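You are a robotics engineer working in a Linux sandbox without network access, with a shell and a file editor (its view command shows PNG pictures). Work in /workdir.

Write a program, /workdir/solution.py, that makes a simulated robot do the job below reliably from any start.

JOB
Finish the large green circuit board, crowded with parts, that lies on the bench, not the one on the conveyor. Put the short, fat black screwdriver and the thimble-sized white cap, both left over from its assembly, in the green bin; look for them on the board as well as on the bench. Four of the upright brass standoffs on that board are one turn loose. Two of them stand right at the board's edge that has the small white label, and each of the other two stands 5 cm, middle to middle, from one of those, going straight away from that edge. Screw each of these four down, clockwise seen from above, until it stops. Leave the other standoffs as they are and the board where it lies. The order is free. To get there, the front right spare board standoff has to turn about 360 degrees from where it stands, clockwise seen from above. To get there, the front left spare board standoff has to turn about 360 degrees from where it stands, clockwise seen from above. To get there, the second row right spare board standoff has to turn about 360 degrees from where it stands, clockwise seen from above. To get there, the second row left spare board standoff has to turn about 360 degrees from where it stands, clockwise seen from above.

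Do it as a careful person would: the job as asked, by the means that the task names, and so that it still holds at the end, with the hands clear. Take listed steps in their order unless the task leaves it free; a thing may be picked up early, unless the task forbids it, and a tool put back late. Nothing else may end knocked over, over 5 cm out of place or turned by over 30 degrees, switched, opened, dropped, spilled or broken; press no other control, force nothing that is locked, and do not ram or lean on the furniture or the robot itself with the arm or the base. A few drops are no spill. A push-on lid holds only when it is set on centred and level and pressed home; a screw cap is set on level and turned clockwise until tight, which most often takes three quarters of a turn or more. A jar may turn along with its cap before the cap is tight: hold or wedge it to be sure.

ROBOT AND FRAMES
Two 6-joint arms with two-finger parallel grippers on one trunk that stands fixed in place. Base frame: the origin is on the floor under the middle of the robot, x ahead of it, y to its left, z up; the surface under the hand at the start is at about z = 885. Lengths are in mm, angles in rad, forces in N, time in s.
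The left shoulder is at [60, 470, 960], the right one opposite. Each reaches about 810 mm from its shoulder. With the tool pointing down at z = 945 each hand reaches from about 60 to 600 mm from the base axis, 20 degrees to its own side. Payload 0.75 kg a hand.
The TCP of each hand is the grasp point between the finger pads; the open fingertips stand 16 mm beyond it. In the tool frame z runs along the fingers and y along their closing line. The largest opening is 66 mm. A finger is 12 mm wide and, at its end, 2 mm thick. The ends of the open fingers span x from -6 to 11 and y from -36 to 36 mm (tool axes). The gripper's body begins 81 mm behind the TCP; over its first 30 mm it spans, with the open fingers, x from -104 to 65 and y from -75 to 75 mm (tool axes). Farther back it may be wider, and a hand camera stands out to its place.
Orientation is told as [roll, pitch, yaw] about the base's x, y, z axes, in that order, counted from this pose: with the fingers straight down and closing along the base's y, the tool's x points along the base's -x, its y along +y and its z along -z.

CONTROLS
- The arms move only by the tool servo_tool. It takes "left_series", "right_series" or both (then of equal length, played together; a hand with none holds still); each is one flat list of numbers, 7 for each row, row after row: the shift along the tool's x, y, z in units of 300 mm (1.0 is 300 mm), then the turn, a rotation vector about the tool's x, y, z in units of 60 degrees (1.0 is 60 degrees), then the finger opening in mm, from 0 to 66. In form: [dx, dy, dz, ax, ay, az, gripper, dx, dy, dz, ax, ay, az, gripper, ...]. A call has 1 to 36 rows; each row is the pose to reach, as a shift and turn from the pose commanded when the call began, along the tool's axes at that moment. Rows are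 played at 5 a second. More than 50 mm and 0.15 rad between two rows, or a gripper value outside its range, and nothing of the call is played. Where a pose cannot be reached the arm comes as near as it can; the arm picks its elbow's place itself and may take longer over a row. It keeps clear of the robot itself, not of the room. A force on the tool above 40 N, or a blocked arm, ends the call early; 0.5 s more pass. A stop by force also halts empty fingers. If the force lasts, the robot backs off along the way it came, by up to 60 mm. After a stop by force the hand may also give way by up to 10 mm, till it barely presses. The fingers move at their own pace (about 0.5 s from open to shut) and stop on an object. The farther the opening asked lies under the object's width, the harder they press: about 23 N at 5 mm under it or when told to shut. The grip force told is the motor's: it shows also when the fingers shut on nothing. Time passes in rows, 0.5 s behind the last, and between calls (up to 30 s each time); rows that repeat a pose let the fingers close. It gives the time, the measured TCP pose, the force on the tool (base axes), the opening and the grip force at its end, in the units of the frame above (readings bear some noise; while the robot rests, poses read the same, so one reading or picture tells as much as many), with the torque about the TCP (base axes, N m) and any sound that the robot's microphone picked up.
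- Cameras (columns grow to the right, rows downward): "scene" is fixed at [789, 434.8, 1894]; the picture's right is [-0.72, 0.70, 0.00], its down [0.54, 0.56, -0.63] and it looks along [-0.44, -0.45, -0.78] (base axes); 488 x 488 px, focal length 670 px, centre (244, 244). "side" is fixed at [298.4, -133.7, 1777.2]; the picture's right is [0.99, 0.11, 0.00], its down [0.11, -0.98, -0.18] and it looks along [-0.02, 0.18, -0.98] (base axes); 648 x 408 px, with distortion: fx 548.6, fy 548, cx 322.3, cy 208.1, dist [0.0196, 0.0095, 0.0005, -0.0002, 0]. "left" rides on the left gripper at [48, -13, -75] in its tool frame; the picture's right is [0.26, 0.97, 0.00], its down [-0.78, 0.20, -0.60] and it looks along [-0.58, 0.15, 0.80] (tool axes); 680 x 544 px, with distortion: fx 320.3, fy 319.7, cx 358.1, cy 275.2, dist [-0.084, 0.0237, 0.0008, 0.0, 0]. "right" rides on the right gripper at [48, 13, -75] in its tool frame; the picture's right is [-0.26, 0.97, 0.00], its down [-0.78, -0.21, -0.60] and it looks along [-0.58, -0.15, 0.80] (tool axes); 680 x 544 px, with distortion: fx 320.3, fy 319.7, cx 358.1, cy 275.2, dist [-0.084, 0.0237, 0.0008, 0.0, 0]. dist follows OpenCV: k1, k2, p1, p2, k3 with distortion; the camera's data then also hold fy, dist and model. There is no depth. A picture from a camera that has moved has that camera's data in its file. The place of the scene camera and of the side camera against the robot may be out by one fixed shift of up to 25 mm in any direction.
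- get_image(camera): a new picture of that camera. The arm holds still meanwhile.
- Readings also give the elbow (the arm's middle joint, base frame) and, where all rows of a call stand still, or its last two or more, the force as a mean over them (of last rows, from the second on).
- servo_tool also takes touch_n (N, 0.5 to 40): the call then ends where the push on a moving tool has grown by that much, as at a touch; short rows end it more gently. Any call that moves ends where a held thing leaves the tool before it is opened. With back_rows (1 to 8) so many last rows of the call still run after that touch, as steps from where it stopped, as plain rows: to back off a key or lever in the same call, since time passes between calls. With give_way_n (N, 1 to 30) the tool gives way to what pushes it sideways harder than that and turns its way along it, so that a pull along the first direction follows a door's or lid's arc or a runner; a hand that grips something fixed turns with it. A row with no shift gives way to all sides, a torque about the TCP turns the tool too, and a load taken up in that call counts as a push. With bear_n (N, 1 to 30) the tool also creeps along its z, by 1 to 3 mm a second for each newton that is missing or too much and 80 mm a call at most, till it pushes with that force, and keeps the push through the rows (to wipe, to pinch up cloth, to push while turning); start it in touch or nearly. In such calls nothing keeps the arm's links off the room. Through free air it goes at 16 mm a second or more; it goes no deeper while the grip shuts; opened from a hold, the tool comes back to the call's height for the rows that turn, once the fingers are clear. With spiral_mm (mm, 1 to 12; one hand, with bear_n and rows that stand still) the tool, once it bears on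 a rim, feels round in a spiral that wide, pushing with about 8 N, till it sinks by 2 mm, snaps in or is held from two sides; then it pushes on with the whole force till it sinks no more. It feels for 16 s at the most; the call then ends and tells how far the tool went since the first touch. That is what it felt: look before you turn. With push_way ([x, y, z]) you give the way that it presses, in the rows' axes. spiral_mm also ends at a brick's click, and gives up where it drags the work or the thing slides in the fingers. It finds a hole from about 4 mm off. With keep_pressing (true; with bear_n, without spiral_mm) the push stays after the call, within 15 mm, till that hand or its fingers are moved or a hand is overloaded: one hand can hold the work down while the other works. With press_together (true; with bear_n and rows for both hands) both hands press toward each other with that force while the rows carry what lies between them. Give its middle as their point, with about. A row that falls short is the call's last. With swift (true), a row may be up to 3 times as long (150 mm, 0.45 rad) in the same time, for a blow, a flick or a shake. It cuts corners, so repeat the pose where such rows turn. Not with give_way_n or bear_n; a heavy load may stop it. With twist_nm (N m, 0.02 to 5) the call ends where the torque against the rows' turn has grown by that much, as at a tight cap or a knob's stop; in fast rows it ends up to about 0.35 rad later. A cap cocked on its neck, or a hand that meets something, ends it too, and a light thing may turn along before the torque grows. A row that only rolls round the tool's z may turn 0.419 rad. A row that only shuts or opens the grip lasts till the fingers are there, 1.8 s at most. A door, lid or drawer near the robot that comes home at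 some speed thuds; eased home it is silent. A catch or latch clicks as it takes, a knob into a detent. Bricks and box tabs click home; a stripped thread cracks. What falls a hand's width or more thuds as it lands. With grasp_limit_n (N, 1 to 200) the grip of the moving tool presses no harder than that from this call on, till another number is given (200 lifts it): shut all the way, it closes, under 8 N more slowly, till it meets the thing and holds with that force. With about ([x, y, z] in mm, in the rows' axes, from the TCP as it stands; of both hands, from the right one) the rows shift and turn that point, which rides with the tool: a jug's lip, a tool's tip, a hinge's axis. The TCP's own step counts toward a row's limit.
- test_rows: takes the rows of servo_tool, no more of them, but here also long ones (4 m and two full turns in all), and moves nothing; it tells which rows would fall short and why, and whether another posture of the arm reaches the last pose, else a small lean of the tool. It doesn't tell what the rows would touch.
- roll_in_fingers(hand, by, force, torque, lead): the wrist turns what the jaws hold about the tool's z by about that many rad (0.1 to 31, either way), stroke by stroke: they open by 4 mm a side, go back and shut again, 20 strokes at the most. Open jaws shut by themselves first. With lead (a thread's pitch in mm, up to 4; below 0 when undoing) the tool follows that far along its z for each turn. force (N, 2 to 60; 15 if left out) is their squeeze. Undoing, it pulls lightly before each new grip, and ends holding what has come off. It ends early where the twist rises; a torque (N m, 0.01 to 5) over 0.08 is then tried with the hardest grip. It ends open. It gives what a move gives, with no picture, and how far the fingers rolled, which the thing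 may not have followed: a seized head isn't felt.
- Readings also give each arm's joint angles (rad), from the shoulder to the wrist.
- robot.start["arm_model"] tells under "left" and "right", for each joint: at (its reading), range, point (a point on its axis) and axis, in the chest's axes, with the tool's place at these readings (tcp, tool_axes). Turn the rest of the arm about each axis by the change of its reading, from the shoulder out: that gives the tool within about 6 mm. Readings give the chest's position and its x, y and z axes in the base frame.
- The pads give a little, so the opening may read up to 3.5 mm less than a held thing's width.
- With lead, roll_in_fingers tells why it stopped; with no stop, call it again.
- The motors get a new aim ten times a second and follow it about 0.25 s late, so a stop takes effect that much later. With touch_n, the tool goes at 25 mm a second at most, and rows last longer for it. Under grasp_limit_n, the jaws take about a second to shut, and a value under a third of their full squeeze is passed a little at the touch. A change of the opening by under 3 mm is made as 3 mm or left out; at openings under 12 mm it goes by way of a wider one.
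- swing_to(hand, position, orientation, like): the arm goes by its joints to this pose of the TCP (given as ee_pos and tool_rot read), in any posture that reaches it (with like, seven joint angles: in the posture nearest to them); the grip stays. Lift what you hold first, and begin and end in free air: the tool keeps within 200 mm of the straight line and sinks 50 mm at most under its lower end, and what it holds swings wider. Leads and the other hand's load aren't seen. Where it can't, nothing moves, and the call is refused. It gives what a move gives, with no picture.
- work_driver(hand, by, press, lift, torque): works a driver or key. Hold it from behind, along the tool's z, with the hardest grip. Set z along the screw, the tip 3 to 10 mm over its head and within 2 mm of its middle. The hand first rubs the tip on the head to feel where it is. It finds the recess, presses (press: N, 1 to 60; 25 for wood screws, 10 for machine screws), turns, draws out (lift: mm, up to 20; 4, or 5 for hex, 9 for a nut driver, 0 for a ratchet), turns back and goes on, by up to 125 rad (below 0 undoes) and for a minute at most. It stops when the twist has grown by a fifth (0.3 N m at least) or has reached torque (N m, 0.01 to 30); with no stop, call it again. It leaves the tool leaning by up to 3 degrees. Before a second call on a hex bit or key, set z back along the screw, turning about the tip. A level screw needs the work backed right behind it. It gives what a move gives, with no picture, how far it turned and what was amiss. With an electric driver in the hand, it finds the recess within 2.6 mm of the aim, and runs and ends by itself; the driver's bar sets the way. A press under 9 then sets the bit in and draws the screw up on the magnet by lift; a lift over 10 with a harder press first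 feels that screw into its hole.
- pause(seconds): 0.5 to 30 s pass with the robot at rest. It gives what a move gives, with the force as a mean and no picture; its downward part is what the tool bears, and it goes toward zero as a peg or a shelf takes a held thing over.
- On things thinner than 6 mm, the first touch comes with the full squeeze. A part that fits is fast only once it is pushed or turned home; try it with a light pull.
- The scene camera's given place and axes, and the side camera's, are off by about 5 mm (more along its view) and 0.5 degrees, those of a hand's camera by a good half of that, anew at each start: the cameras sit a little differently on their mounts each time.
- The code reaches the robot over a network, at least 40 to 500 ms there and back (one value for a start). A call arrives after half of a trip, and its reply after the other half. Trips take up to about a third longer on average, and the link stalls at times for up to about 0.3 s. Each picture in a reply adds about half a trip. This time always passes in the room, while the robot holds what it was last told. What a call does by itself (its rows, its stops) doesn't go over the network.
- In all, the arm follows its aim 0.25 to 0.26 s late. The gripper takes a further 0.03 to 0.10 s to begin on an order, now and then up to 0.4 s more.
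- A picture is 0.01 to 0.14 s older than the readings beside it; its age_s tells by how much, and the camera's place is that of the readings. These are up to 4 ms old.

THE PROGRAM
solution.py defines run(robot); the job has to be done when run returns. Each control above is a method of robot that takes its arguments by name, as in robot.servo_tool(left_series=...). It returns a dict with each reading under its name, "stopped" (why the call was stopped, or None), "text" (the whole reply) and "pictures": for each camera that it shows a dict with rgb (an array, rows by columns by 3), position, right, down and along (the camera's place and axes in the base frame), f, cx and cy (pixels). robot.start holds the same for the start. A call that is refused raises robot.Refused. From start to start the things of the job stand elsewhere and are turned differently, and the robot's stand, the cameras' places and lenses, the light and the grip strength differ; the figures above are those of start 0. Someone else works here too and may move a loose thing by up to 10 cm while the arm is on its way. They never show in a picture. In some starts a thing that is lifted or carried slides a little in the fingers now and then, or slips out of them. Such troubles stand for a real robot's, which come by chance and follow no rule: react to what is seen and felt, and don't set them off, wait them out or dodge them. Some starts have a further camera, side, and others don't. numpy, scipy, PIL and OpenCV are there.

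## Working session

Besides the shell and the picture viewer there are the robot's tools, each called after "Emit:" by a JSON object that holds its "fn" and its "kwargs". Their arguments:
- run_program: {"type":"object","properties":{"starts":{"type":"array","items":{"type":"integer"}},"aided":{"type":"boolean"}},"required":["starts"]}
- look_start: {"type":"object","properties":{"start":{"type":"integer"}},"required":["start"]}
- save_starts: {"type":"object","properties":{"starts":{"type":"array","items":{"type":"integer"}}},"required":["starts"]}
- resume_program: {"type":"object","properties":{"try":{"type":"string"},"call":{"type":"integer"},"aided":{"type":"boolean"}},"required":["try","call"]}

Start 0 reads:
time_s: 0.0
left_ee_pos: [267.5, 114.6, 1146.1]
left_tool_rot: [0.009, 0.005, 0.0]
left_wrist_force: [-0.8, 0.6, 0.0]
left_torque: [-0.01, -0.01, -0.01]
left_grip_width: 66.0
left_gripper_force: 0.0
left_joint angles: [1.042, 0.262, 0.0, 0.929, 0.0, 1.962, 1.042]
left_elbow: [128.1, 353.0, 1234.0]
right_ee_pos: [274.6, -94.2, 1114.9]
right_tool_rot: [-0.011, 0.005, 0.0]
right_wrist_force: [-0.4, 0.2, -0.3]
right_torque: [0.01, 0.08, 0.05]
right_grip_width: 66.0
right_gripper_force: 0.0
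right_joint angles: [1.052, 0.309, 0.0, 0.967, 0.0, 1.876, 1.051]
right_elbow: [132.8, -340.9, 1227.9]
chest position: [-0.1, -0.0, 959.9]
chest axes: [[1.0, -0.0002, 0.0], [0.0002, 1.0, 0.0], [0.0, 0.0, 1.0]]
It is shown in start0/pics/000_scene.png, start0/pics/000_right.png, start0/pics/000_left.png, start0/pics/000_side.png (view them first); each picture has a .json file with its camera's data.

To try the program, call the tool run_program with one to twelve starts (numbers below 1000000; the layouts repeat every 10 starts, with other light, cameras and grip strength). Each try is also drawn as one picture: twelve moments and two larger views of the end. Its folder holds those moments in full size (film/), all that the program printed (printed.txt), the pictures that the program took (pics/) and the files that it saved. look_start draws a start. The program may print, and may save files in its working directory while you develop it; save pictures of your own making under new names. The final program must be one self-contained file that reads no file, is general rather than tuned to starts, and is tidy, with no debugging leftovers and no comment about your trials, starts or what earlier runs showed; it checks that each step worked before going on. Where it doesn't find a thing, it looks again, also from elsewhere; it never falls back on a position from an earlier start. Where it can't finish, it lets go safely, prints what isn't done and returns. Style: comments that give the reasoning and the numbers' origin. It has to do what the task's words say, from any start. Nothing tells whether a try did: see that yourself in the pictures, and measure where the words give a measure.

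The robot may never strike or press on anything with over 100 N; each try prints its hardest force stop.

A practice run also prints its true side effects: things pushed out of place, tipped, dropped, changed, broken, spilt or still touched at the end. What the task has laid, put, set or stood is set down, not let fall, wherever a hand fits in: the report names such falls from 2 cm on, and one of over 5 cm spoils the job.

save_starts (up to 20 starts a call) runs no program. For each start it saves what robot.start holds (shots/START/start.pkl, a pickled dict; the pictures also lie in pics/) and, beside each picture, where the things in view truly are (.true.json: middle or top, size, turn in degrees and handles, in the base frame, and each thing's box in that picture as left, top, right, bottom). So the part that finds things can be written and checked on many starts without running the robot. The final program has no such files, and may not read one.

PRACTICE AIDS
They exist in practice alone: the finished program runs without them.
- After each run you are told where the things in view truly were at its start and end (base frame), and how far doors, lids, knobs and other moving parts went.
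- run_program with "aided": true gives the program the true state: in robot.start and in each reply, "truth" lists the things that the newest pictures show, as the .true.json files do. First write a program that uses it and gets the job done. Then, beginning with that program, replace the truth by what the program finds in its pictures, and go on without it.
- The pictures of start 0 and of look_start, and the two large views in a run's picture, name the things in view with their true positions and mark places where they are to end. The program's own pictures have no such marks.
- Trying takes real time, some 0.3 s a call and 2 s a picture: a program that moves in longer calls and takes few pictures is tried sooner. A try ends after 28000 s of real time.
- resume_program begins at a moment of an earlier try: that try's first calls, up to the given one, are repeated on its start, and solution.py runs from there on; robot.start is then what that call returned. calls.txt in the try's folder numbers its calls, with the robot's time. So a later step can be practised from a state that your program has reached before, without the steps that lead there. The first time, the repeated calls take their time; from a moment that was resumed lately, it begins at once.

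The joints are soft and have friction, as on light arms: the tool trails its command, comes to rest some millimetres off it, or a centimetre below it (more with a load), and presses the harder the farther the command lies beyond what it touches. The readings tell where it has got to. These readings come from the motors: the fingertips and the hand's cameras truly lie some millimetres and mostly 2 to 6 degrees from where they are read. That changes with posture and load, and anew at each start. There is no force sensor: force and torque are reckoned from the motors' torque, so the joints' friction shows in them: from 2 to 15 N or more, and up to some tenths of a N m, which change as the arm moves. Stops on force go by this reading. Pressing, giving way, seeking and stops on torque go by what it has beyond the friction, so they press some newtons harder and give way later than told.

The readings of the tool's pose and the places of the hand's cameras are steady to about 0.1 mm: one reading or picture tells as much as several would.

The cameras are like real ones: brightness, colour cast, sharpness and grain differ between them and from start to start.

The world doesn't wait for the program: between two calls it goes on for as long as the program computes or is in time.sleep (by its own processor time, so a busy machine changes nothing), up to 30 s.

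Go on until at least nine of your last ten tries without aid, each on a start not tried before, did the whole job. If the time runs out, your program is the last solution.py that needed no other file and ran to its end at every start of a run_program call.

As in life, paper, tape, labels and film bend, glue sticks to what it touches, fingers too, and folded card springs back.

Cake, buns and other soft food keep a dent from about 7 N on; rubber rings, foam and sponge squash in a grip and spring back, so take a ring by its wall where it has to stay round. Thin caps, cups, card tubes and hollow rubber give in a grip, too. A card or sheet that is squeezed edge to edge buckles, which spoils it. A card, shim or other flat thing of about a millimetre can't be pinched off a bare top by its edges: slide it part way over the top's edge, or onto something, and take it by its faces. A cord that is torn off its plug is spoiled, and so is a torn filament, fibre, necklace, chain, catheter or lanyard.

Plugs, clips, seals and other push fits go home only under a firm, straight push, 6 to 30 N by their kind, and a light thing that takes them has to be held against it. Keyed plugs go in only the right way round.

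```bash
cd /workdir; ls -laR . | head -60; cat start0/pics/*.json; nproc; python3 -c "import cv2, numpy, scipy; print(cv2.__version__, numpy.__version__, scipy.__version__)"
```

```text
.:
total 16
drwxr-xr-x  4 agent agent 4096 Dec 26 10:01 .
drwxr-xr-x 22 root  root  4096 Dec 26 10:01 ..
drwxr-xr-x  2 agent agent 4096 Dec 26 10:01 pics
drwxr-xr-x  3 agent agent 4096 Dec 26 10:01 start0

./pics:
total 8
drwxr-xr-x 2 agent agent 4096 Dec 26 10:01 .
drwxr-xr-x 4 agent agent 4096 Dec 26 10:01 ..

./start0:
total 12
drwxr-xr-x 3 agent agent 4096 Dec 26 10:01 .
drwxr-xr-x 4 agent agent 4096 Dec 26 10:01 ..
drwxr-xr-x 2 agent agent 4096 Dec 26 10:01 pics

./start0/pics:
total 1832
drwxr-xr-x 2 agent agent   4096 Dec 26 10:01 .
drwxr-xr-x 3 agent agent   4096 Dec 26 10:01 ..
-rw-r--r-- 1 agent agent    270 Jan  1  1970 000_left.json
-rw-r--r-- 1 agent agent 537554 Jan  1  1970 000_left.png
-rw-r--r-- 1 agent agent    268 Jan  1  1970 000_right.json
-rw-r--r-- 1 agent agent 529373 Jan  1  1970 000_right.png
-rw-r--r-- 1 agent agent    194 Jan  1  1970 000_scene.json
-rw-r--r-- 1 agent agent 361462 Jan  1  1970 000_scene.png
-rw-r--r-- 1 agent agent    274 Jan  1  1970 000_side.json
-rw-r--r-- 1 agent agent 409639 Jan  1  1970 000_side.png
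{"position": [219.5, 101.8, 1220.3], "right": [-0.2548, 0.9669, 0.0116], "down": [0.7788, 0.1981, 0.5951], "along": [0.5732, 0.1607, -0.8035], "f": 320.3, "cx": 358.1, "cy": 275.2, "fy": 319.7, "dist": [-0.084, 0.0237, 0.0008, 0.0, 0], "model": "radial", "age_s": 0.044}{"position": [226.4, -81.0, 1189.7], "right": [0.2561, 0.9666, -0.0099], "down": [0.7787, -0.2002, 0.5947], "along": [0.5728, -0.16, -0.804], "f": 320.3, "cx": 358.1, "cy": 275.2, "fy": 319.7, "dist": [-0.084, 0.0237, 0.0008, 0.0, 0], "model": "radial", "age_s": 0.05}{"position": [789.0, 434.8, 1894.0], "right": [-0.7157, 0.6985, 0.0], "down": [0.542, 0.5553, -0.6307], "along": [-0.4405, -0.4514, -0.776], "f": 670.4, "cx": 244.0, "cy": 244.0, "age_s": 0.048}{"position": [298.4, -133.7, 1777.2], "right": [0.9942, 0.1077, 0.0], "down": [0.1059, -0.9775, -0.1825], "along": [-0.0197, 0.1814, -0.9832], "f": 548.6, "cx": 322.3, "cy": 208.1, "fy": 548.0, "dist": [0.0196, 0.0095, 0.0005, -0.0002, 0], "model": "radial", "age_s": 0.079}2
4.12.0 2.3.5 1.16.1
```

View /workdir/start0/pics/000_scene.png

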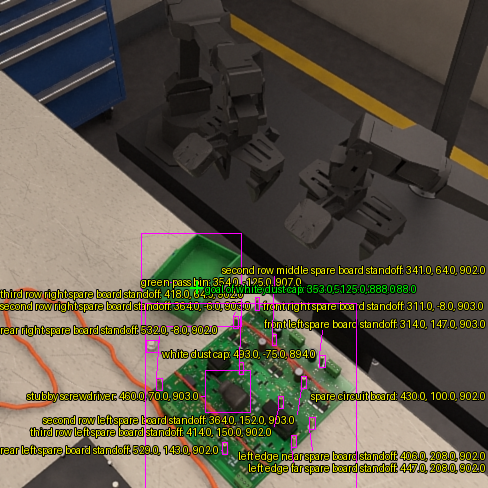

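View /workdir/start0/pics/000_right.png

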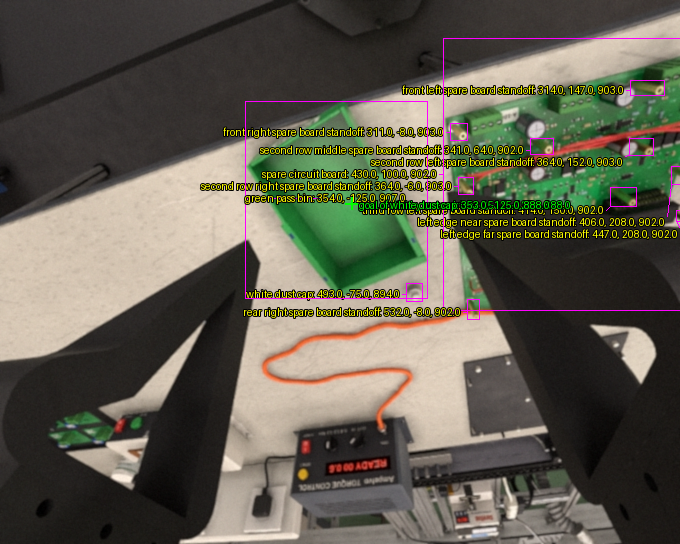

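View /workdir/start0/pics/000_left.png

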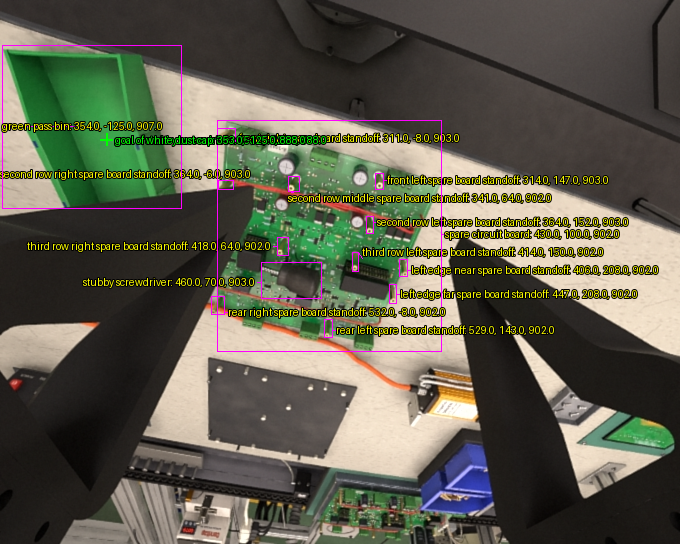

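View /workdir/start0/pics/000_side.png

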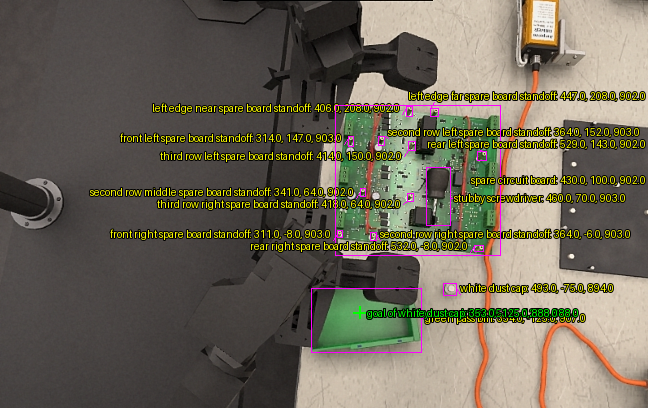

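Emit:
{"fn": "save_starts", "kwargs": {"starts": [0,1,2,3,4,5,6,7,8,9,10,11,12,13,14,15,16,17,18,19]}}

```text
shots/0: start.pkl, pics/000_scene.true.json, pics/000_right.true.json, pics/000_left.true.json, pics/000_side.true.json
shots/1: start.pkl, pics/000_scene.true.json, pics/000_right.true.json, pics/000_left.true.json, pics/000_side.true.json
shots/2: start.pkl, pics/000_scene.true.json, pics/000_right.true.json, pics/000_left.true.json, pics/000_side.true.json
shots/3: start.pkl, pics/000_scene.true.json, pics/000_right.true.json, pics/000_left.true.json, pics/000_side.true.json
shots/4: start.pkl, pics/000_scene.true.json, pics/000_right.true.json, pics/000_left.true.json, pics/000_side.true.json
shots/5: start.pkl, pics/000_scene.true.json, pics/000_right.true.json, pics/000_left.true.json, pics/000_side.true.json
shots/6: start.pkl, pics/000_scene.true.json, pics/000_right.true.json, pics/000_left.true.json, pics/000_side.true.json
shots/7: start.pkl, pics/000_scene.true.json, pics/000_right.true.json, pics/000_left.true.json, pics/000_side.true.json
shots/8: start.pkl, pics/000_scene.true.json, pics/000_right.true.json, pics/000_left.true.json, pics/000_side.true.json
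shots/9: start.pkl, pics/000_scene.true.json, pics/000_right.true.json, pics/000_left.true.json, pics/000_side.true.json
shots/10: start.pkl, pics/000_scene.true.json, pics/000_right.true.json, pics/000_left.true.json, pics/000_side.true.json
shots/11: start.pkl, pics/000_scene.true.json, pics/000_right.true.json, pics/000_left.true.json, pics/000_side.true.json
shots/12: start.pkl, pics/000_scene.true.json, pics/000_right.true.json, pics/000_left.true.json, pics/000_side.true.json
shots/13: start.pkl, pics/000_scene.true.json, pics/000_right.true.json, pics/000_left.true.json, pics/000_side.true.json
shots/14: start.pkl, pics/000_scene.true.json, pics/000_right.true.json, pics/000_left.true.json, pics/000_side.true.json
shots/15: start.pkl, pics/000_scene.true.json, pics/000_right.true.json, pics/000_left.true.json, pics/000_side.true.json
shots/16: start.pkl, pics/000_scene.true.json, pics/000_right.true.json, pics/000_left.true.json, pics/000_side.true.json
shots/17: start.pkl, pics/000_scene.true.json, pics/000_right.true.json, pics/000_left.true.json, pics/000_side.true.json
shots/18: start.pkl, pics/000_scene.true.json, pics/000_right.true.json, pics/000_left.true.json, pics/000_side.true.json
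shots/19: start.pkl, pics/000_scene.true.json, pics/000_right.true.json, pics/000_left.true.json, pics/000_side.true.json
```

```bash
cd /workdir; ls shots/0 shots/0/pics; cat shots/0/pics/000_left.true.json; python3 -c "
import pickle
d=pickle.load(open('shots/0/start.pkl','rb'))
for k,v in d.items():
    if k=='pictures':
        for c,p in v.items(): print(c,{kk:(vv if kk!='rgb' else vv.shape) for kk,vv in p.items()})
    else: print(k,':',v)
"
```

```text
shots/0:
pics
start.pkl

shots/0/pics:
000_left.json
000_left.png
000_left.true.json
000_right.json
000_right.png
000_right.true.json
000_scene.json
000_scene.png
000_scene.true.json
000_side.json
000_side.png
000_side.true.json
{"time_s": 0.0, "things": [{"name": "stubby screwdriver", "centre": [460.0, 70.0, 903.0], "size": [95.0, 36.0, 33.0], "yaw": -90.0, "tilt": 0, "foot_top_z": [887.0, 920.0], "handles": [[460.0, 96.0, 903.0]], "box": [261, 262, 321, 298]}, {"name": "green pass bin", "top": [353.0, -125.0, 888.0], "size": [144.0, 88.0], "yaw": 13.0}, {"name": "front right spare board standoff", "centre": [311.0, -8.0, 903.0], "handles": [[311.0, -8.0, 911.0]], "moves": "turns", "axis": [0.0, 0.0, -1.0], "pivot": [311.0, -8.0, 887.0], "now": 1080.0, "shut_open": [0.0, 1440.0], "box": [217, 128, 235, 143]}, {"name": "front left spare board standoff", "centre": [314.0, 147.0, 903.0], "handles": [[314.0, 147.0, 911.0]], "moves": "turns", "axis": [0.0, 0.0, -1.0], "pivot": [314.0, 147.0, 887.0], "now": 1080.0, "shut_open": [0.0, 1440.0], "box": [375, 173, 383, 189]}, {"name": "second row right spare board standoff", "centre": [364.0, -6.0, 903.0], "handles": [[364.0, -6.0, 911.0]], "moves": "turns", "axis": [0.0, 0.0, -1.0], "pivot": [364.0, -6.0, 887.0], "now": 1080.0, "shut_open": [0.0, 1440.0], "box": [218, 180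, 233, 189]}, {"name": "second row left spare board standoff", "centre": [364.0, 152.0, 903.0], "handles": [[364.0, 152.0, 911.0]], "moves": "turns", "axis": [0.0, 0.0, -1.0], "pivot": [364.0, 152.0, 887.0], "now": 1080.0, "shut_open": [0.0, 1440.0], "box": [366, 216, 373, 233]}, {"name": "white dust cap", "centre": [493.0, -75.0, 894.0], "size": [18.0, 18.0, 18.0], "yaw": 72.0, "tilt": 0, "foot_top_z": [885.0, 903.0]}, {"name": "green pass bin", "centre": [354.0, -125.0, 907.0], "size": [163.0, 106.0, 44.0], "yaw": 13.0, "tilt": 0, "foot_top_z": [885.0, 929.0], "box": [2, 45, 181, 208]}, {"name": "second row middle spare board standoff", "centre": [341.0, 64.0, 902.0], "handles": [[341.0, 64.0, 911.0]], "moves": "turns", "axis": [0.0, 0.0, -1.0], "pivot": [341.0, 64.0, 887.0], "now": 1440.0, "shut_open": [0.0, 1440.0], "box": [288, 176, 299, 191]}, {"name": "third row left spare board standoff", "centre": [414.0, 150.0, 902.0], "handles": [[414.0, 150.0, 911.0]], "moves": "turns", "axis": [0.0, 0.0, -1.0], "pivot": [414.0, 150.0, 887.0], "now": 1440.0, "shut_open": [0.0, 1440.0], "box": [352, 252, 358, 271]}, {"name": "third row right spare board standoff", "centre": [418.0, 64.0, 902.0], "handles": [[418.0, 64.0, 911.0]], "moves": "turns", "axis": [0.0, 0.0, -1.0], "pivot": [418.0, 64.0, 887.0], "now": 1440.0, "shut_open": [0.0, 1440.0], "box": [277, 237, 288, 255]}, {"name": "left edge near spare board standoff", "centre": [406.0, 208.0, 902.0], "handles": [[406.0, 208.0, 911.0]], "moves": "turns", "axis": [0.0, 0.0, -1.0], "pivot": [406.0, 208.0, 887.0], "now": 1440.0, "shut_open": [0.0, 1440.0], "box": [399, 259, 407, 276]}, {"name": "spare circuit board", "centre": [430.0, 100.0, 902.0], "size": [228.0, 256.0, 35.0], "yaw": -90.0, "tilt": 0, "foot_top_z": [884.0, 920.0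], "box": [217, 120, 441, 351]}, {"name": "left edge far spare board standoff", "centre": [447.0, 208.0, 902.0], "handles": [[447.0, 208.0, 911.0]], "moves": "turns", "axis": [0.0, 0.0, -1.0], "pivot": [447.0, 208.0, 887.0], "now": 1440.0, "shut_open": [0.0, 1440.0], "box": [389, 284, 396, 303]}, {"name": "rear right spare board standoff", "centre": [532.0, -8.0, 902.0], "handles": [[532.0, -8.0, 911.0]], "moves": "turns", "axis": [0.0, 0.0, -1.0], "pivot": [532.0, -8.0, 887.0], "now": 1440.0, "shut_open": [0.0, 1440.0], "box": [211, 296, 224, 314]}, {"name": "rear left spare board standoff", "centre": [529.0, 143.0, 902.0], "handles": [[529.0, 143.0, 911.0]], "moves": "turns", "axis": [0.0, 0.0, -1.0], "pivot": [529.0, 143.0, 887.0], "now": 1440.0, "shut_open": [0.0, 1440.0], "box": [324, 319, 332, 337]}]}stopped : None
text : time_s: 0.0
left_ee_pos: [267.5, 114.6, 1146.1]
left_tool_rot: [0.009, 0.005, 0.0]
left_wrist_force: [-0.8, 0.6, 0.0]
left_torque: [-0.01, -0.01, -0.01]
left_grip_width: 66.0
left_gripper_force: 0.0
left_joint angles: [1.042, 0.262, 0.0, 0.929, 0.0, 1.962, 1.042]
left_elbow: [128.1, 353.0, 1234.0]
right_ee_pos: [274.6, -94.2, 1114.9]
right_tool_rot: [-0.011, 0.005, 0.0]
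right_wrist_force: [-0.4, 0.2, -0.3]
right_torque: [0.01, 0.08, 0.05]
right_grip_width: 66.0
right_gripper_force: 0.0
right_joint angles: [1.052, 0.309, 0.0, 0.967, 0.0, 1.876, 1.051]
right_elbow: [132.8, -340.9, 1227.9]
chest position: [-0.1, -0.0, 959.9]
chest axes: [[1.0, -0.0002, 0.0], [0.0002, 1.0, 0.0], [0.0, 0.0, 1.0]]
time_s : 0.0
left_ee_pos : [267.5, 114.6, 1146.1]
left_tool_rot : [0.009, 0.005, 0.0]
left_wrist_force : [-0.8, 0.6, 0.0]
left_torque : [-0.01, -0.01, -0.01]
left_grip_width : 66.0
left_gripper_force : 0.0
left_joint angles : [1.042, 0.262, 0.0, 0.929, 0.0, 1.962, 1.042]
left_elbow : [128.1, 353.0, 1234.0]
right_ee_pos : [274.6, -94.2, 1114.9]
right_tool_rot : [-0.011, 0.005, 0.0]
right_wrist_force : [-0.4, 0.2, -0.3]
right_torque : [0.01, 0.08, 0.05]
right_grip_width : 66.0
right_gripper_force : 0.0
right_joint angles : [1.052, 0.309, 0.0, 0.967, 0.0, 1.876, 1.051]
right_elbow : [132.8, -340.9, 1227.9]
chest position : [-0.1, -0.0, 959.9]
chest axes : [[1.0, -0.0002, 0.0], [0.0002, 1.0, 0.0], [0.0, 0.0, 1.0]]
scene {'position': array([ 789. ,  434.8, 1894. ]), 'right': array([-0.7157,  0.6985,  0.    ]), 'down': array([ 0.542 ,  0.5553, -0.6307]), 'along': array([-0.4405, -0.4514, -0.776 ]), 'f': 670.4, 'cx': 244.0, 'cy': 244.0, 'age_s': 0.048, 'rgb': (488, 488, 3)}
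right {'position': array([ 226.4,  -81. , 1189.7]), 'right': array([ 0.2561,  0.9666, -0.0099]), 'down': array([ 0.7787, -0.2002,  0.5947]), 'along': array([ 0.5728, -0.16  , -0.804 ]), 'f': 320.3, 'cx': 358.1, 'cy': 275.2, 'fy': 319.7, 'dist': array([-0.084 ,  0.0237,  0.0008,  0.    ,  0.    ]), 'model': 'radial', 'age_s': 0.05, 'rgb': (544, 680, 3)}
left {'position': array([ 219.5,  101.8, 1220.3]), 'right': array([-0.2548,  0.9669,  0.0116]), 'down': array([0.7788, 0.1981, 0.5951]), 'along': array([ 0.5732,  0.1607, -0.8035]), 'f': 320.3, 'cx': 358.1, 'cy': 275.2, 'fy': 319.7, 'dist': array([-0.084 ,  0.0237,  0.0008,  0.    ,  0.    ]), 'model': 'radial', 'age_s': 0.044, 'rgb': (544, 680, 3)}
side {'position': array([ 298.4, -133.7, 1777.2]), 'right': array([0.9942, 0.1077, 0.    ]), 'down': array([ 0.1059, -0.9775, -0.1825]), 'along': array([-0.0197,  0.1814, -0.9832]), 'f': 548.6, 'cx': 322.3, 'cy': 208.1, 'fy': 548.0, 'dist': array([ 0.0196,  0.0095,  0.0005, -0.0002,  0.    ]), 'model': 'radial', 'age_s': 0.079, 'rgb': (408, 648, 3)}
arm_model : {'left': {'at': [1.04214, 0.26145, 0.0, 0.92834, 0.00052, 1.96245, 1.04126], 'range': [[-3.05433, 3.05433], [-1.81514, 1.22173], [0.0, 0.0], [0.03491, 3.10669], [-3.05433, 3.05433], [-1.8326, 2.19911], [-3.05433, 3.05433]], 'point': [[60.0, 470.0, -48.0], [60.0, 470.0, 0.0], [60.0, 470.0, 0.0], [128.1, 353.3, 274.4], [221.8, 193.0, 348.7], [268.6, 112.9, 385.9], [268.0, 113.8, 281.2]], 'axis': [[0.0, 0.0, -1.0], [0.8635, 0.5043, 0.0], [0.0, 0.0, 0.0], [0.8635, 0.5043, 0.0], [-0.4682, 0.8016, -0.3717], [0.8636, 0.5042, -0.0004], [0.0058, -0.009, 0.9999]], 'slides': [False, False, False, False, False, False, False], 'tcp': [267.5, 114.7, 186.2], 'tool_axes': [[-1.0, 0.0004, 0.005], [0.0004, 1.0, 0.009], [-0.005, 0.009, -0.9999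]]}, 'right': {'at': [1.05226, 0.3091, 0.0, 0.96761, 0.00017, 1.87693, 1.05086], 'range': [[-3.05433, 3.05433], [-1.81514, 1.22173], [0.0, 0.0], [0.03491, 3.10669], [-3.05433, 3.05433], [-1.8326, 2.19911], [-3.05433, 3.05433]], 'point': [[60.0, -470.0, -48.1], [60.0, -470.0, 0.0], [60.0, -470.0, 0.0], [133.3, -341.5, 267.7], [228.2, -175.2, 325.6], [275.6, -92.1, 354.6], [275.0, -93.2, 249.9]], 'axis': [[0.0, 0.0, 1.0], [-0.8686, 0.4956, 0.0], [0.0, 0.0, 0.0], [-0.8686, 0.4956, 0.0], [0.4743, 0.8313, 0.2898], [-0.8686, 0.4956, 0.0001], [-0.0061, -0.0105, -0.9999]], 'slides': [False, False, False, False, False, False, False], 'tcp': [274.5, -94.2, 154.9], 'tool_axes': [[-1.0, -0.0007, 0.0054], [-0.0007, 0.9999, -0.0105], [-0.0053, -0.0105, -0.9999]]}}
```

```bash
cd /workdir; mkdir -p dev v; cat > dev/tab.py <<'E'
import json,glob,pickle,numpy as np
for s in range(20):
    th={}
    for f in glob.glob(f'shots/{s}/pics/*.true.json'):
        for t in json.load(open(f))['things']:
            if 'top' in t: continue
            th[t['name']]=t
    d=pickle.load(open(f'shots/{s}/start.pkl','rb'))
    print('START',s,d['left_ee_pos'],d['right_ee_pos'],d['chest position'],list(d['pictures']), [round(p['f']) for p in d['pictures'].values()])
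    for n in th:
        t=th[n]
        if 'standoff' in n and 'front' not in n: continue
        print('   ',n,t['centre'],t.get('size'),t.get('yaw'),t.get('tilt'),t.get('foot_top_z'),t.get('handles'))
E
python3 dev/tab.py
python3 -c "
from PIL import Image
for cam in ['scene','left','right','side']:
    ims=[Image.open(f'shots/{s}/pics/000_{cam}.png') for s in range(10)]
    w,h=ims[0].size
    for k in range(2):
        M=Image.new('RGB',(w*3,h*2))
        for i,im in enumerate(ims[k*5:k*5+5]): M.paste(im,((i%3)*w,(i//3)*h))
        M.save(f'v/{cam}{k}.png')
"
```

```text
START 0 [267.5, 114.6, 1146.1] [274.6, -94.2, 1114.9] [-0.1, -0.0, 959.9] ['scene', 'right', 'left', 'side'] [670, 320, 320, 549]
    stubby screwdriver [460.0, 70.0, 903.0] [95.0, 36.0, 33.0] -90.0 0 [887.0, 920.0] [[460.0, 96.0, 903.0]]
    front right spare board standoff [311.0, -8.0, 903.0] None None None None [[311.0, -8.0, 911.0]]
    front left spare board standoff [314.0, 147.0, 903.0] None None None None [[314.0, 147.0, 911.0]]
    white dust cap [493.0, -75.0, 894.0] [18.0, 18.0, 18.0] 72.0 0 [885.0, 903.0] None
    green pass bin [354.0, -125.0, 907.0] [163.0, 106.0, 44.0] 13.0 0 [885.0, 929.0] None
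    spare circuit board [430.0, 100.0, 902.0] [228.0, 256.0, 35.0] -90.0 0 [884.0, 920.0] None
START 1 [292.4, 201.2, 1116.8] [286.8, -46.6, 1114.6] [-0.2, 0.0, 960.0] ['scene', 'right', 'left', 'side'] [539, 320, 320, 549]
    stubby screwdriver [410.0, 120.0, 903.0] [95.0, 36.0, 33.0] -90.0 0 [887.0, 920.0] [[410.0, 146.0, 903.0]]
    front right spare board standoff [261.0, 42.0, 903.0] None None None None [[261.0, 42.0, 911.0]]
    front left spare board standoff [264.0, 197.0, 903.0] None None None None [[264.0, 197.0, 911.0]]
    white dust cap [429.0, 8.0, 894.0] [18.0, 18.0, 18.0] 172.0 0 [885.0, 903.0] None
    spare circuit board [380.0, 150.0, 902.0] [228.0, 256.0, 35.0] -90.0 0 [884.0, 920.0] None
    green pass bin [376.0, -180.0, 907.0] [163.0, 106.0, 44.0] 87.0 0 [885.0, 929.0] None
START 2 [269.4, 107.1, 1115.4] [278.1, -82.2, 1114.7] [0.0, -0.0, 959.9] ['scene', 'right', 'left', 'side'] [664, 320, 320, 549]
    stubby screwdriver [460.0, 70.0, 903.0] [95.0, 36.0, 33.0] -90.0 0 [887.0, 920.0] [[460.0, 96.0, 903.0]]
    front right spare board standoff [311.0, -8.0, 903.0] None None None None [[311.0, -8.0, 911.0]]
    front left spare board standoff [314.0, 147.0, 903.0] None None None None [[314.0, 147.0, 911.0]]
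    white dust cap [523.0, -93.0, 894.0] [18.0, 18.0, 18.0] 19.0 0 [885.0, 903.0] None
    green pass bin [384.0, -116.0, 907.0] [163.0, 106.0, 44.0] -92.0 0 [885.0, 929.0] None
    spare circuit board [430.0, 100.0, 902.0] [228.0, 256.0, 35.0] -90.0 0 [884.0, 920.0] None
START 3 [275.9, 91.0, 1115.3] [292.9, -199.7, 1116.1] [-0.1, -0.1, 960.2] ['scene', 'right', 'left', 'side'] [604, 320, 320, 549]
    stubby screwdriver [410.0, 20.0, 903.0] [95.0, 36.0, 33.0] -90.0 0 [887.0, 920.0] [[410.0, 46.0, 903.0]]
    front right spare board standoff [261.0, -58.0, 903.0] None None None None [[261.0, -58.0, 911.0]]
    front left spare board standoff [264.0, 97.0, 903.0] None None None None [[264.0, 97.0, 911.0]]
    white dust cap [472.0, -130.0, 894.0] [18.0, 18.0, 18.0] 65.0 0 [885.0, 903.0] None
    green pass bin [281.0, -256.0, 907.0] [163.0, 106.0, 44.0] 111.0 0 [885.0, 929.0] None
    spare circuit board [380.0, 50.0, 902.0] [228.0, 256.0, 35.0] -90.0 0 [884.0, 920.0] None
START 4 [293.2, 199.3, 1116.4] [281.5, -68.9, 1114.3] [-0.1, 0.1, 960.1] ['scene', 'right', 'left', 'side'] [552, 320, 320, 549]
    stubby screwdriver [460.0, 120.0, 903.0] [95.0, 36.0, 33.0] -90.0 0 [887.0, 920.0] [[460.0, 146.0, 903.0]]
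    front right spare board standoff [311.0, 42.0, 903.0] None None None None [[311.0, 42.0, 911.0]]
    front left spare board standoff [314.0, 197.0, 903.0] None None None None [[314.0, 197.0, 911.0]]
    white dust cap [478.0, 4.0, 894.0] [18.0, 18.0, 18.0] -76.0 0 [885.0, 903.0] None
    spare circuit board [430.0, 150.0, 902.0] [228.0, 256.0, 35.0] -90.0 0 [884.0, 920.0] None
    green pass bin [425.0, -163.0, 907.0] [163.0, 106.0, 44.0] -156.0 0 [885.0, 929.0] None
START 5 [275.4, 223.7, 1150.1] [280.4, -75.4, 1114.9] [0.2, -0.1, 959.9] ['scene', 'right', 'left', 'side'] [562, 320, 320, 522]
    stubby screwdriver [410.0, 120.0, 903.0] [95.0, 36.0, 33.0] -90.0 0 [887.0, 920.0] [[410.0, 146.0, 903.0]]
    front right spare board standoff [261.0, 42.0, 903.0] None None None None [[261.0, 42.0, 911.0]]
    front left spare board standoff [264.0, 197.0, 903.0] None None None None [[264.0, 197.0, 911.0]]
    white dust cap [452.0, 3.0, 894.0] [18.0, 18.0, 18.0] -89.0 0 [885.0, 903.0] None
    green pass bin [339.0, -102.0, 907.0] [163.0, 106.0, 44.0] -60.0 0 [885.0, 929.0] None
    spare circuit board [380.0, 150.0, 902.0] [228.0, 256.0, 35.0] -90.0 0 [884.0, 920.0] None
START 6 [265.8, 116.3, 1115.0] [258.9, -130.4, 1115.6] [-0.1, 0.0, 959.9] ['scene', 'right', 'left', 'side'] [572, 320, 320, 435]
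    stubby screwdriver [410.0, 70.0, 903.0] [95.0, 36.0, 33.0] -90.0 0 [887.0, 920.0] [[410.0, 96.0, 903.0]]
    front right spare board standoff [261.0, -8.0, 903.0] None None None None [[261.0, -8.0, 911.0]]
    front left spare board standoff [264.0, 147.0, 903.0] None None None None [[264.0, 147.0, 911.0]]
    white dust cap [463.0, -58.0, 894.0] [18.0, 18.0, 18.0] -33.0 0 [885.0, 903.0] None
    green pass bin [320.0, -228.0, 907.0] [163.0, 106.0, 44.0] 6.0 0 [885.0, 929.0] None
    spare circuit board [380.0, 100.0, 902.0] [228.0, 256.0, 35.0] -90.0 0 [884.0, 920.0] None
START 7 [267.6, 112.8, 1115.3] [273.7, -95.3, 1114.7] [0.0, -0.1, 959.9] ['scene', 'right', 'left', 'side'] [602, 320, 320, 480]
    stubby screwdriver [460.0, 70.0, 903.0] [95.0, 36.0, 33.0] -90.0 0 [887.0, 920.0] [[460.0, 96.0, 903.0]]
    front right spare board standoff [311.0, -8.0, 903.0] None None None None [[311.0, -8.0, 911.0]]
    front left spare board standoff [314.0, 147.0, 903.0] None None None None [[314.0, 147.0, 911.0]]
    white dust cap [510.0, -53.0, 894.0] [18.0, 18.0, 18.0] -88.0 0 [885.0, 903.0] None
    spare circuit board [430.0, 100.0, 902.0] [228.0, 256.0, 35.0] -90.0 0 [884.0, 920.0] None
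    green pass bin [422.0, -224.0, 907.0] [163.0, 106.0, 44.0] 119.0 0 [885.0, 929.0] None
START 8 [284.4, 57.1, 1114.7] [304.3, -181.7, 1115.9] [-0.0, -0.1, 960.0] ['scene', 'right', 'left', 'side'] [603, 320, 320, 487]
    stubby screwdriver [460.0, 20.0, 903.0] [95.0, 36.0, 33.0] -90.0 0 [887.0, 920.0] [[460.0, 46.0, 903.0]]
    front right spare board standoff [311.0, -58.0, 903.0] None None None None [[311.0, -58.0, 911.0]]
    front left spare board standoff [314.0, 97.0, 903.0] None None None None [[314.0, 97.0, 911.0]]
    white dust cap [520.0, -214.0, 894.0] [18.0, 18.0, 18.0] 2.0 0 [885.0, 903.0] None
    green pass bin [331.0, -286.0, 907.0] [163.0, 106.0, 44.0] -87.0 0 [885.0, 929.0] None
    spare circuit board [430.0, 50.0, 902.0] [228.0, 256.0, 35.0] -90.0 0 [884.0, 920.0] None
START 9 [282.1, 70.3, 1115.0] [305.3, -179.8, 1141.5] [0.0, -0.0, 959.9] ['scene', 'right', 'left', 'side'] [578, 320, 320, 549]
    stubby screwdriver [410.0, 20.0, 903.0] [95.0, 36.0, 33.0] -90.0 0 [887.0, 920.0] [[410.0, 46.0, 903.0]]
    front right spare board standoff [261.0, -58.0, 903.0] None None None None [[261.0, -58.0, 911.0]]
    front left spare board standoff [264.0, 97.0, 903.0] None None None None [[264.0, 97.0, 911.0]]
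    white dust cap [438.0, -88.0, 894.0] [18.0, 18.0, 18.0] -103.0 0 [885.0, 903.0] None
    spare circuit board [380.0, 50.0, 902.0] [228.0, 256.0, 35.0] -90.0 0 [884.0, 920.0] None
    green pass bin [398.0, -197.0, 907.0] [163.0, 106.0, 44.0] 7.0 0 [885.0, 929.0] None
START 10 [259.0, 132.2, 1115.4] [264.2, -120.2, 1115.4] [-0.1, 0.0, 960.0] ['scene', 'right', 'left', 'side'] [535, 320, 320, 473]
    stubby screwdriver [460.0, 70.0, 903.0] [95.0, 36.0, 33.0] -90.0 0 [887.0, 920.0] [[460.0, 96.0, 903.0]]
    front right spare board standoff [311.0, -8.0, 903.0] None None None None [[311.0, -8.0, 911.0]]
    front left spare board standoff [314.0, 147.0, 903.0] None None None None [[314.0, 147.0, 911.0]]
    white dust cap [493.0, -75.0, 894.0] [18.0, 18.0, 18.0] 72.0 0 [885.0, 903.0] None
    green pass bin [354.0, -125.0, 907.0] [163.0, 106.0, 44.0] 13.0 0 [885.0, 929.0] None
    spare circuit board [430.0, 100.0, 902.0] [228.0, 256.0, 35.0] -90.0 0 [884.0, 920.0] None
START 11 [294.5, 197.1, 1151.1] [276.1, -89.2, 1115.1] [0.1, -0.1, 960.1] ['scene', 'right', 'left', 'side'] [670, 320, 320, 461]
    stubby screwdriver [410.0, 120.0, 903.0] [95.0, 36.0, 33.0] -90.0 0 [887.0, 920.0] [[410.0, 146.0, 903.0]]
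    front right spare board standoff [261.0, 42.0, 903.0] None None None None [[261.0, 42.0, 911.0]]
    front left spare board standoff [264.0, 197.0, 903.0] None None None None [[264.0, 197.0, 911.0]]
    white dust cap [429.0, 8.0, 894.0] [18.0, 18.0, 18.0] 172.0 0 [885.0, 903.0] None
    green pass bin [376.0, -180.0, 907.0] [163.0, 106.0, 44.0] 87.0 0 [885.0, 929.0] None
    spare circuit board [380.0, 150.0, 902.0] [228.0, 256.0, 35.0] -90.0 0 [884.0, 920.0] None
START 12 [268.7, 108.9, 1115.4] [276.2, -88.9, 1115.0] [-0.2, 0.1, 959.9] ['scene', 'right', 'left', 'side'] [628, 320, 320, 549]
    stubby screwdriver [460.0, 70.0, 903.0] [95.0, 36.0, 33.0] -90.0 0 [887.0, 920.0] [[460.0, 96.0, 903.0]]
    front right spare board standoff [311.0, -8.0, 903.0] None None None None [[311.0, -8.0, 911.0]]
    front left spare board standoff [314.0, 147.0, 903.0] None None None None [[314.0, 147.0, 911.0]]
    white dust cap [523.0, -93.0, 894.0] [18.0, 18.0, 18.0] 19.0 0 [885.0, 903.0] None
    green pass bin [384.0, -116.0, 907.0] [163.0, 106.0, 44.0] -92.0 0 [885.0, 929.0] None
    spare circuit board [430.0, 100.0, 902.0] [228.0, 256.0, 35.0] -90.0 0 [884.0, 920.0] None
START 13 [283.8, 62.1, 1114.8] [300.4, -187.6, 1115.6] [-0.0, -0.1, 960.0] ['scene', 'right', 'left', 'side'] [554, 320, 320, 388]
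    stubby screwdriver [410.0, 20.0, 903.0] [95.0, 36.0, 33.0] -90.0 0 [887.0, 920.0] [[410.0, 46.0, 903.0]]
    front right spare board standoff [261.0, -58.0, 903.0] None None None None [[261.0, -58.0, 911.0]]
    front left spare board standoff [264.0, 97.0, 903.0] None None None None [[264.0, 97.0, 911.0]]
    white dust cap [472.0, -130.0, 894.0] [18.0, 18.0, 18.0] 65.0 0 [885.0, 903.0] None
    green pass bin [281.0, -256.0, 907.0] [163.0, 106.0, 44.0] 111.0 0 [885.0, 929.0] None
    spare circuit board [380.0, 50.0, 902.0] [228.0, 256.0, 35.0] -90.0 0 [884.0, 920.0] None
START 14 [302.6, 184.9, 1138.6] [281.6, -71.1, 1114.6] [-0.2, 0.2, 959.9] ['scene', 'right', 'left', 'side'] [670, 320, 320, 549]
    stubby screwdriver [460.0, 120.0, 903.0] [95.0, 36.0, 33.0] -90.0 0 [887.0, 920.0] [[460.0, 146.0, 903.0]]
    front right spare board standoff [311.0, 42.0, 903.0] None None None None [[311.0, 42.0, 911.0]]
    front left spare board standoff [314.0, 197.0, 903.0] None None None None [[314.0, 197.0, 911.0]]
    white dust cap [478.0, 4.0, 894.0] [18.0, 18.0, 18.0] -76.0 0 [885.0, 903.0] None
    green pass bin [425.0, -163.0, 907.0] [163.0, 106.0, 44.0] -156.0 0 [885.0, 929.0] None
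    spare circuit board [430.0, 150.0, 902.0] [228.0, 256.0, 35.0] -90.0 0 [884.0, 920.0] None
START 15 [323.2, 266.5, 1116.5] [300.4, -470.0, 1157.9] [0.0, 0.0, 960.3] ['scene', 'right', 'left', 'side'] [670, 320, 320, 528]
    stubby screwdriver [410.0, 120.0, 903.0] [95.0, 36.0, 33.0] -90.0 0 [887.0, 920.0] [[410.0, 146.0, 903.0]]
    front right spare board standoff [261.0, 42.0, 903.0] None None None None [[261.0, 42.0, 911.0]]
    front left spare board standoff [264.0, 197.0, 903.0] None None None None [[264.0, 197.0, 911.0]]
    white dust cap [452.0, 3.0, 894.0] [18.0, 18.0, 18.0] -89.0 0 [885.0, 903.0] None
    spare circuit board [380.0, 150.0, 902.0] [228.0, 256.0, 35.0] -90.0 0 [884.0, 920.0] None
START 16 [269.4, 108.5, 1114.9] [270.6, -103.4, 1115.1] [0.1, -0.0, 960.2] ['scene', 'right', 'left', 'side'] [501, 320, 320, 549]
    stubby screwdriver [410.0, 70.0, 903.0] [95.0, 36.0, 33.0] -90.0 0 [887.0, 920.0] [[410.0, 96.0, 903.0]]
    front right spare board standoff [261.0, -8.0, 903.0] None None None None [[261.0, -8.0, 911.0]]
    front left spare board standoff [264.0, 147.0, 903.0] None None None None [[264.0, 147.0, 911.0]]
    white dust cap [463.0, -58.0, 894.0] [18.0, 18.0, 18.0] -33.0 0 [885.0, 903.0] None
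    spare circuit board [380.0, 100.0, 902.0] [228.0, 256.0, 35.0] -90.0 0 [884.0, 920.0] None
    green pass bin [320.0, -228.0, 907.0] [163.0, 106.0, 44.0] 6.0 0 [885.0, 929.0] None
START 17 [313.5, 165.9, 1115.7] [273.5, -95.9, 1114.5] [0.0, -0.1, 960.0] ['scene', 'right', 'left', 'side'] [526, 320, 320, 549]
    stubby screwdriver [460.0, 70.0, 903.0] [95.0, 36.0, 33.0] -90.0 0 [887.0, 920.0] [[460.0, 96.0, 903.0]]
    front right spare board standoff [311.0, -8.0, 903.0] None None None None [[311.0, -8.0, 911.0]]
    front left spare board standoff [314.0, 147.0, 903.0] None None None None [[314.0, 147.0, 911.0]]
    white dust cap [510.0, -53.0, 894.0] [18.0, 18.0, 18.0] -88.0 0 [885.0, 903.0] None
    spare circuit board [430.0, 100.0, 902.0] [228.0, 256.0, 35.0] -90.0 0 [884.0, 920.0] None
    green pass bin [422.0, -224.0, 907.0] [163.0, 106.0, 44.0] 119.0 0 [885.0, 929.0] None
START 18 [277.9, 83.9, 1114.9] [286.7, -208.2, 1116.3] [-0.0, 0.2, 959.9] ['scene', 'right', 'left', 'side'] [555, 320, 320, 474]
    stubby screwdriver [460.0, 20.0, 903.0] [95.0, 36.0, 33.0] -90.0 0 [887.0, 920.0] [[460.0, 46.0, 903.0]]
    front right spare board standoff [311.0, -58.0, 903.0] None None None None [[311.0, -58.0, 911.0]]
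    front left spare board standoff [314.0, 97.0, 903.0] None None None None [[314.0, 97.0, 911.0]]
    white dust cap [520.0, -214.0, 894.0] [18.0, 18.0, 18.0] 2.0 0 [885.0, 903.0] None
    green pass bin [331.0, -287.0, 907.0] [163.0, 106.0, 44.0] -87.0 0 [885.0, 929.0] None
    spare circuit board [430.0, 50.0, 902.0] [228.0, 256.0, 35.0] -90.0 0 [884.0, 920.0] None
START 19 [266.5, 115.9, 1115.7] [307.2, -176.5, 1115.8] [0.0, -0.0, 960.2] ['scene', 'right', 'left', 'side'] [521, 320, 320, 549]
    stubby screwdriver [410.0, 20.0, 903.0] [95.0, 36.0, 33.0] -90.0 0 [887.0, 920.0] [[410.0, 46.0, 903.0]]
    front right spare board standoff [261.0, -58.0, 903.0] None None None None [[261.0, -58.0, 911.0]]
    front left spare board standoff [264.0, 97.0, 903.0] None None None None [[264.0, 97.0, 911.0]]
    white dust cap [438.0, -88.0, 894.0] [18.0, 18.0, 18.0] -103.0 0 [885.0, 903.0] None
    green pass bin [398.0, -197.0, 907.0] [163.0, 106.0, 44.0] 7.0 0 [885.0, 929.0] None
    spare circuit board [380.0, 50.0, 902.0] [228.0, 256.0, 35.0] -90.0 0 [884.0, 920.0] None
```

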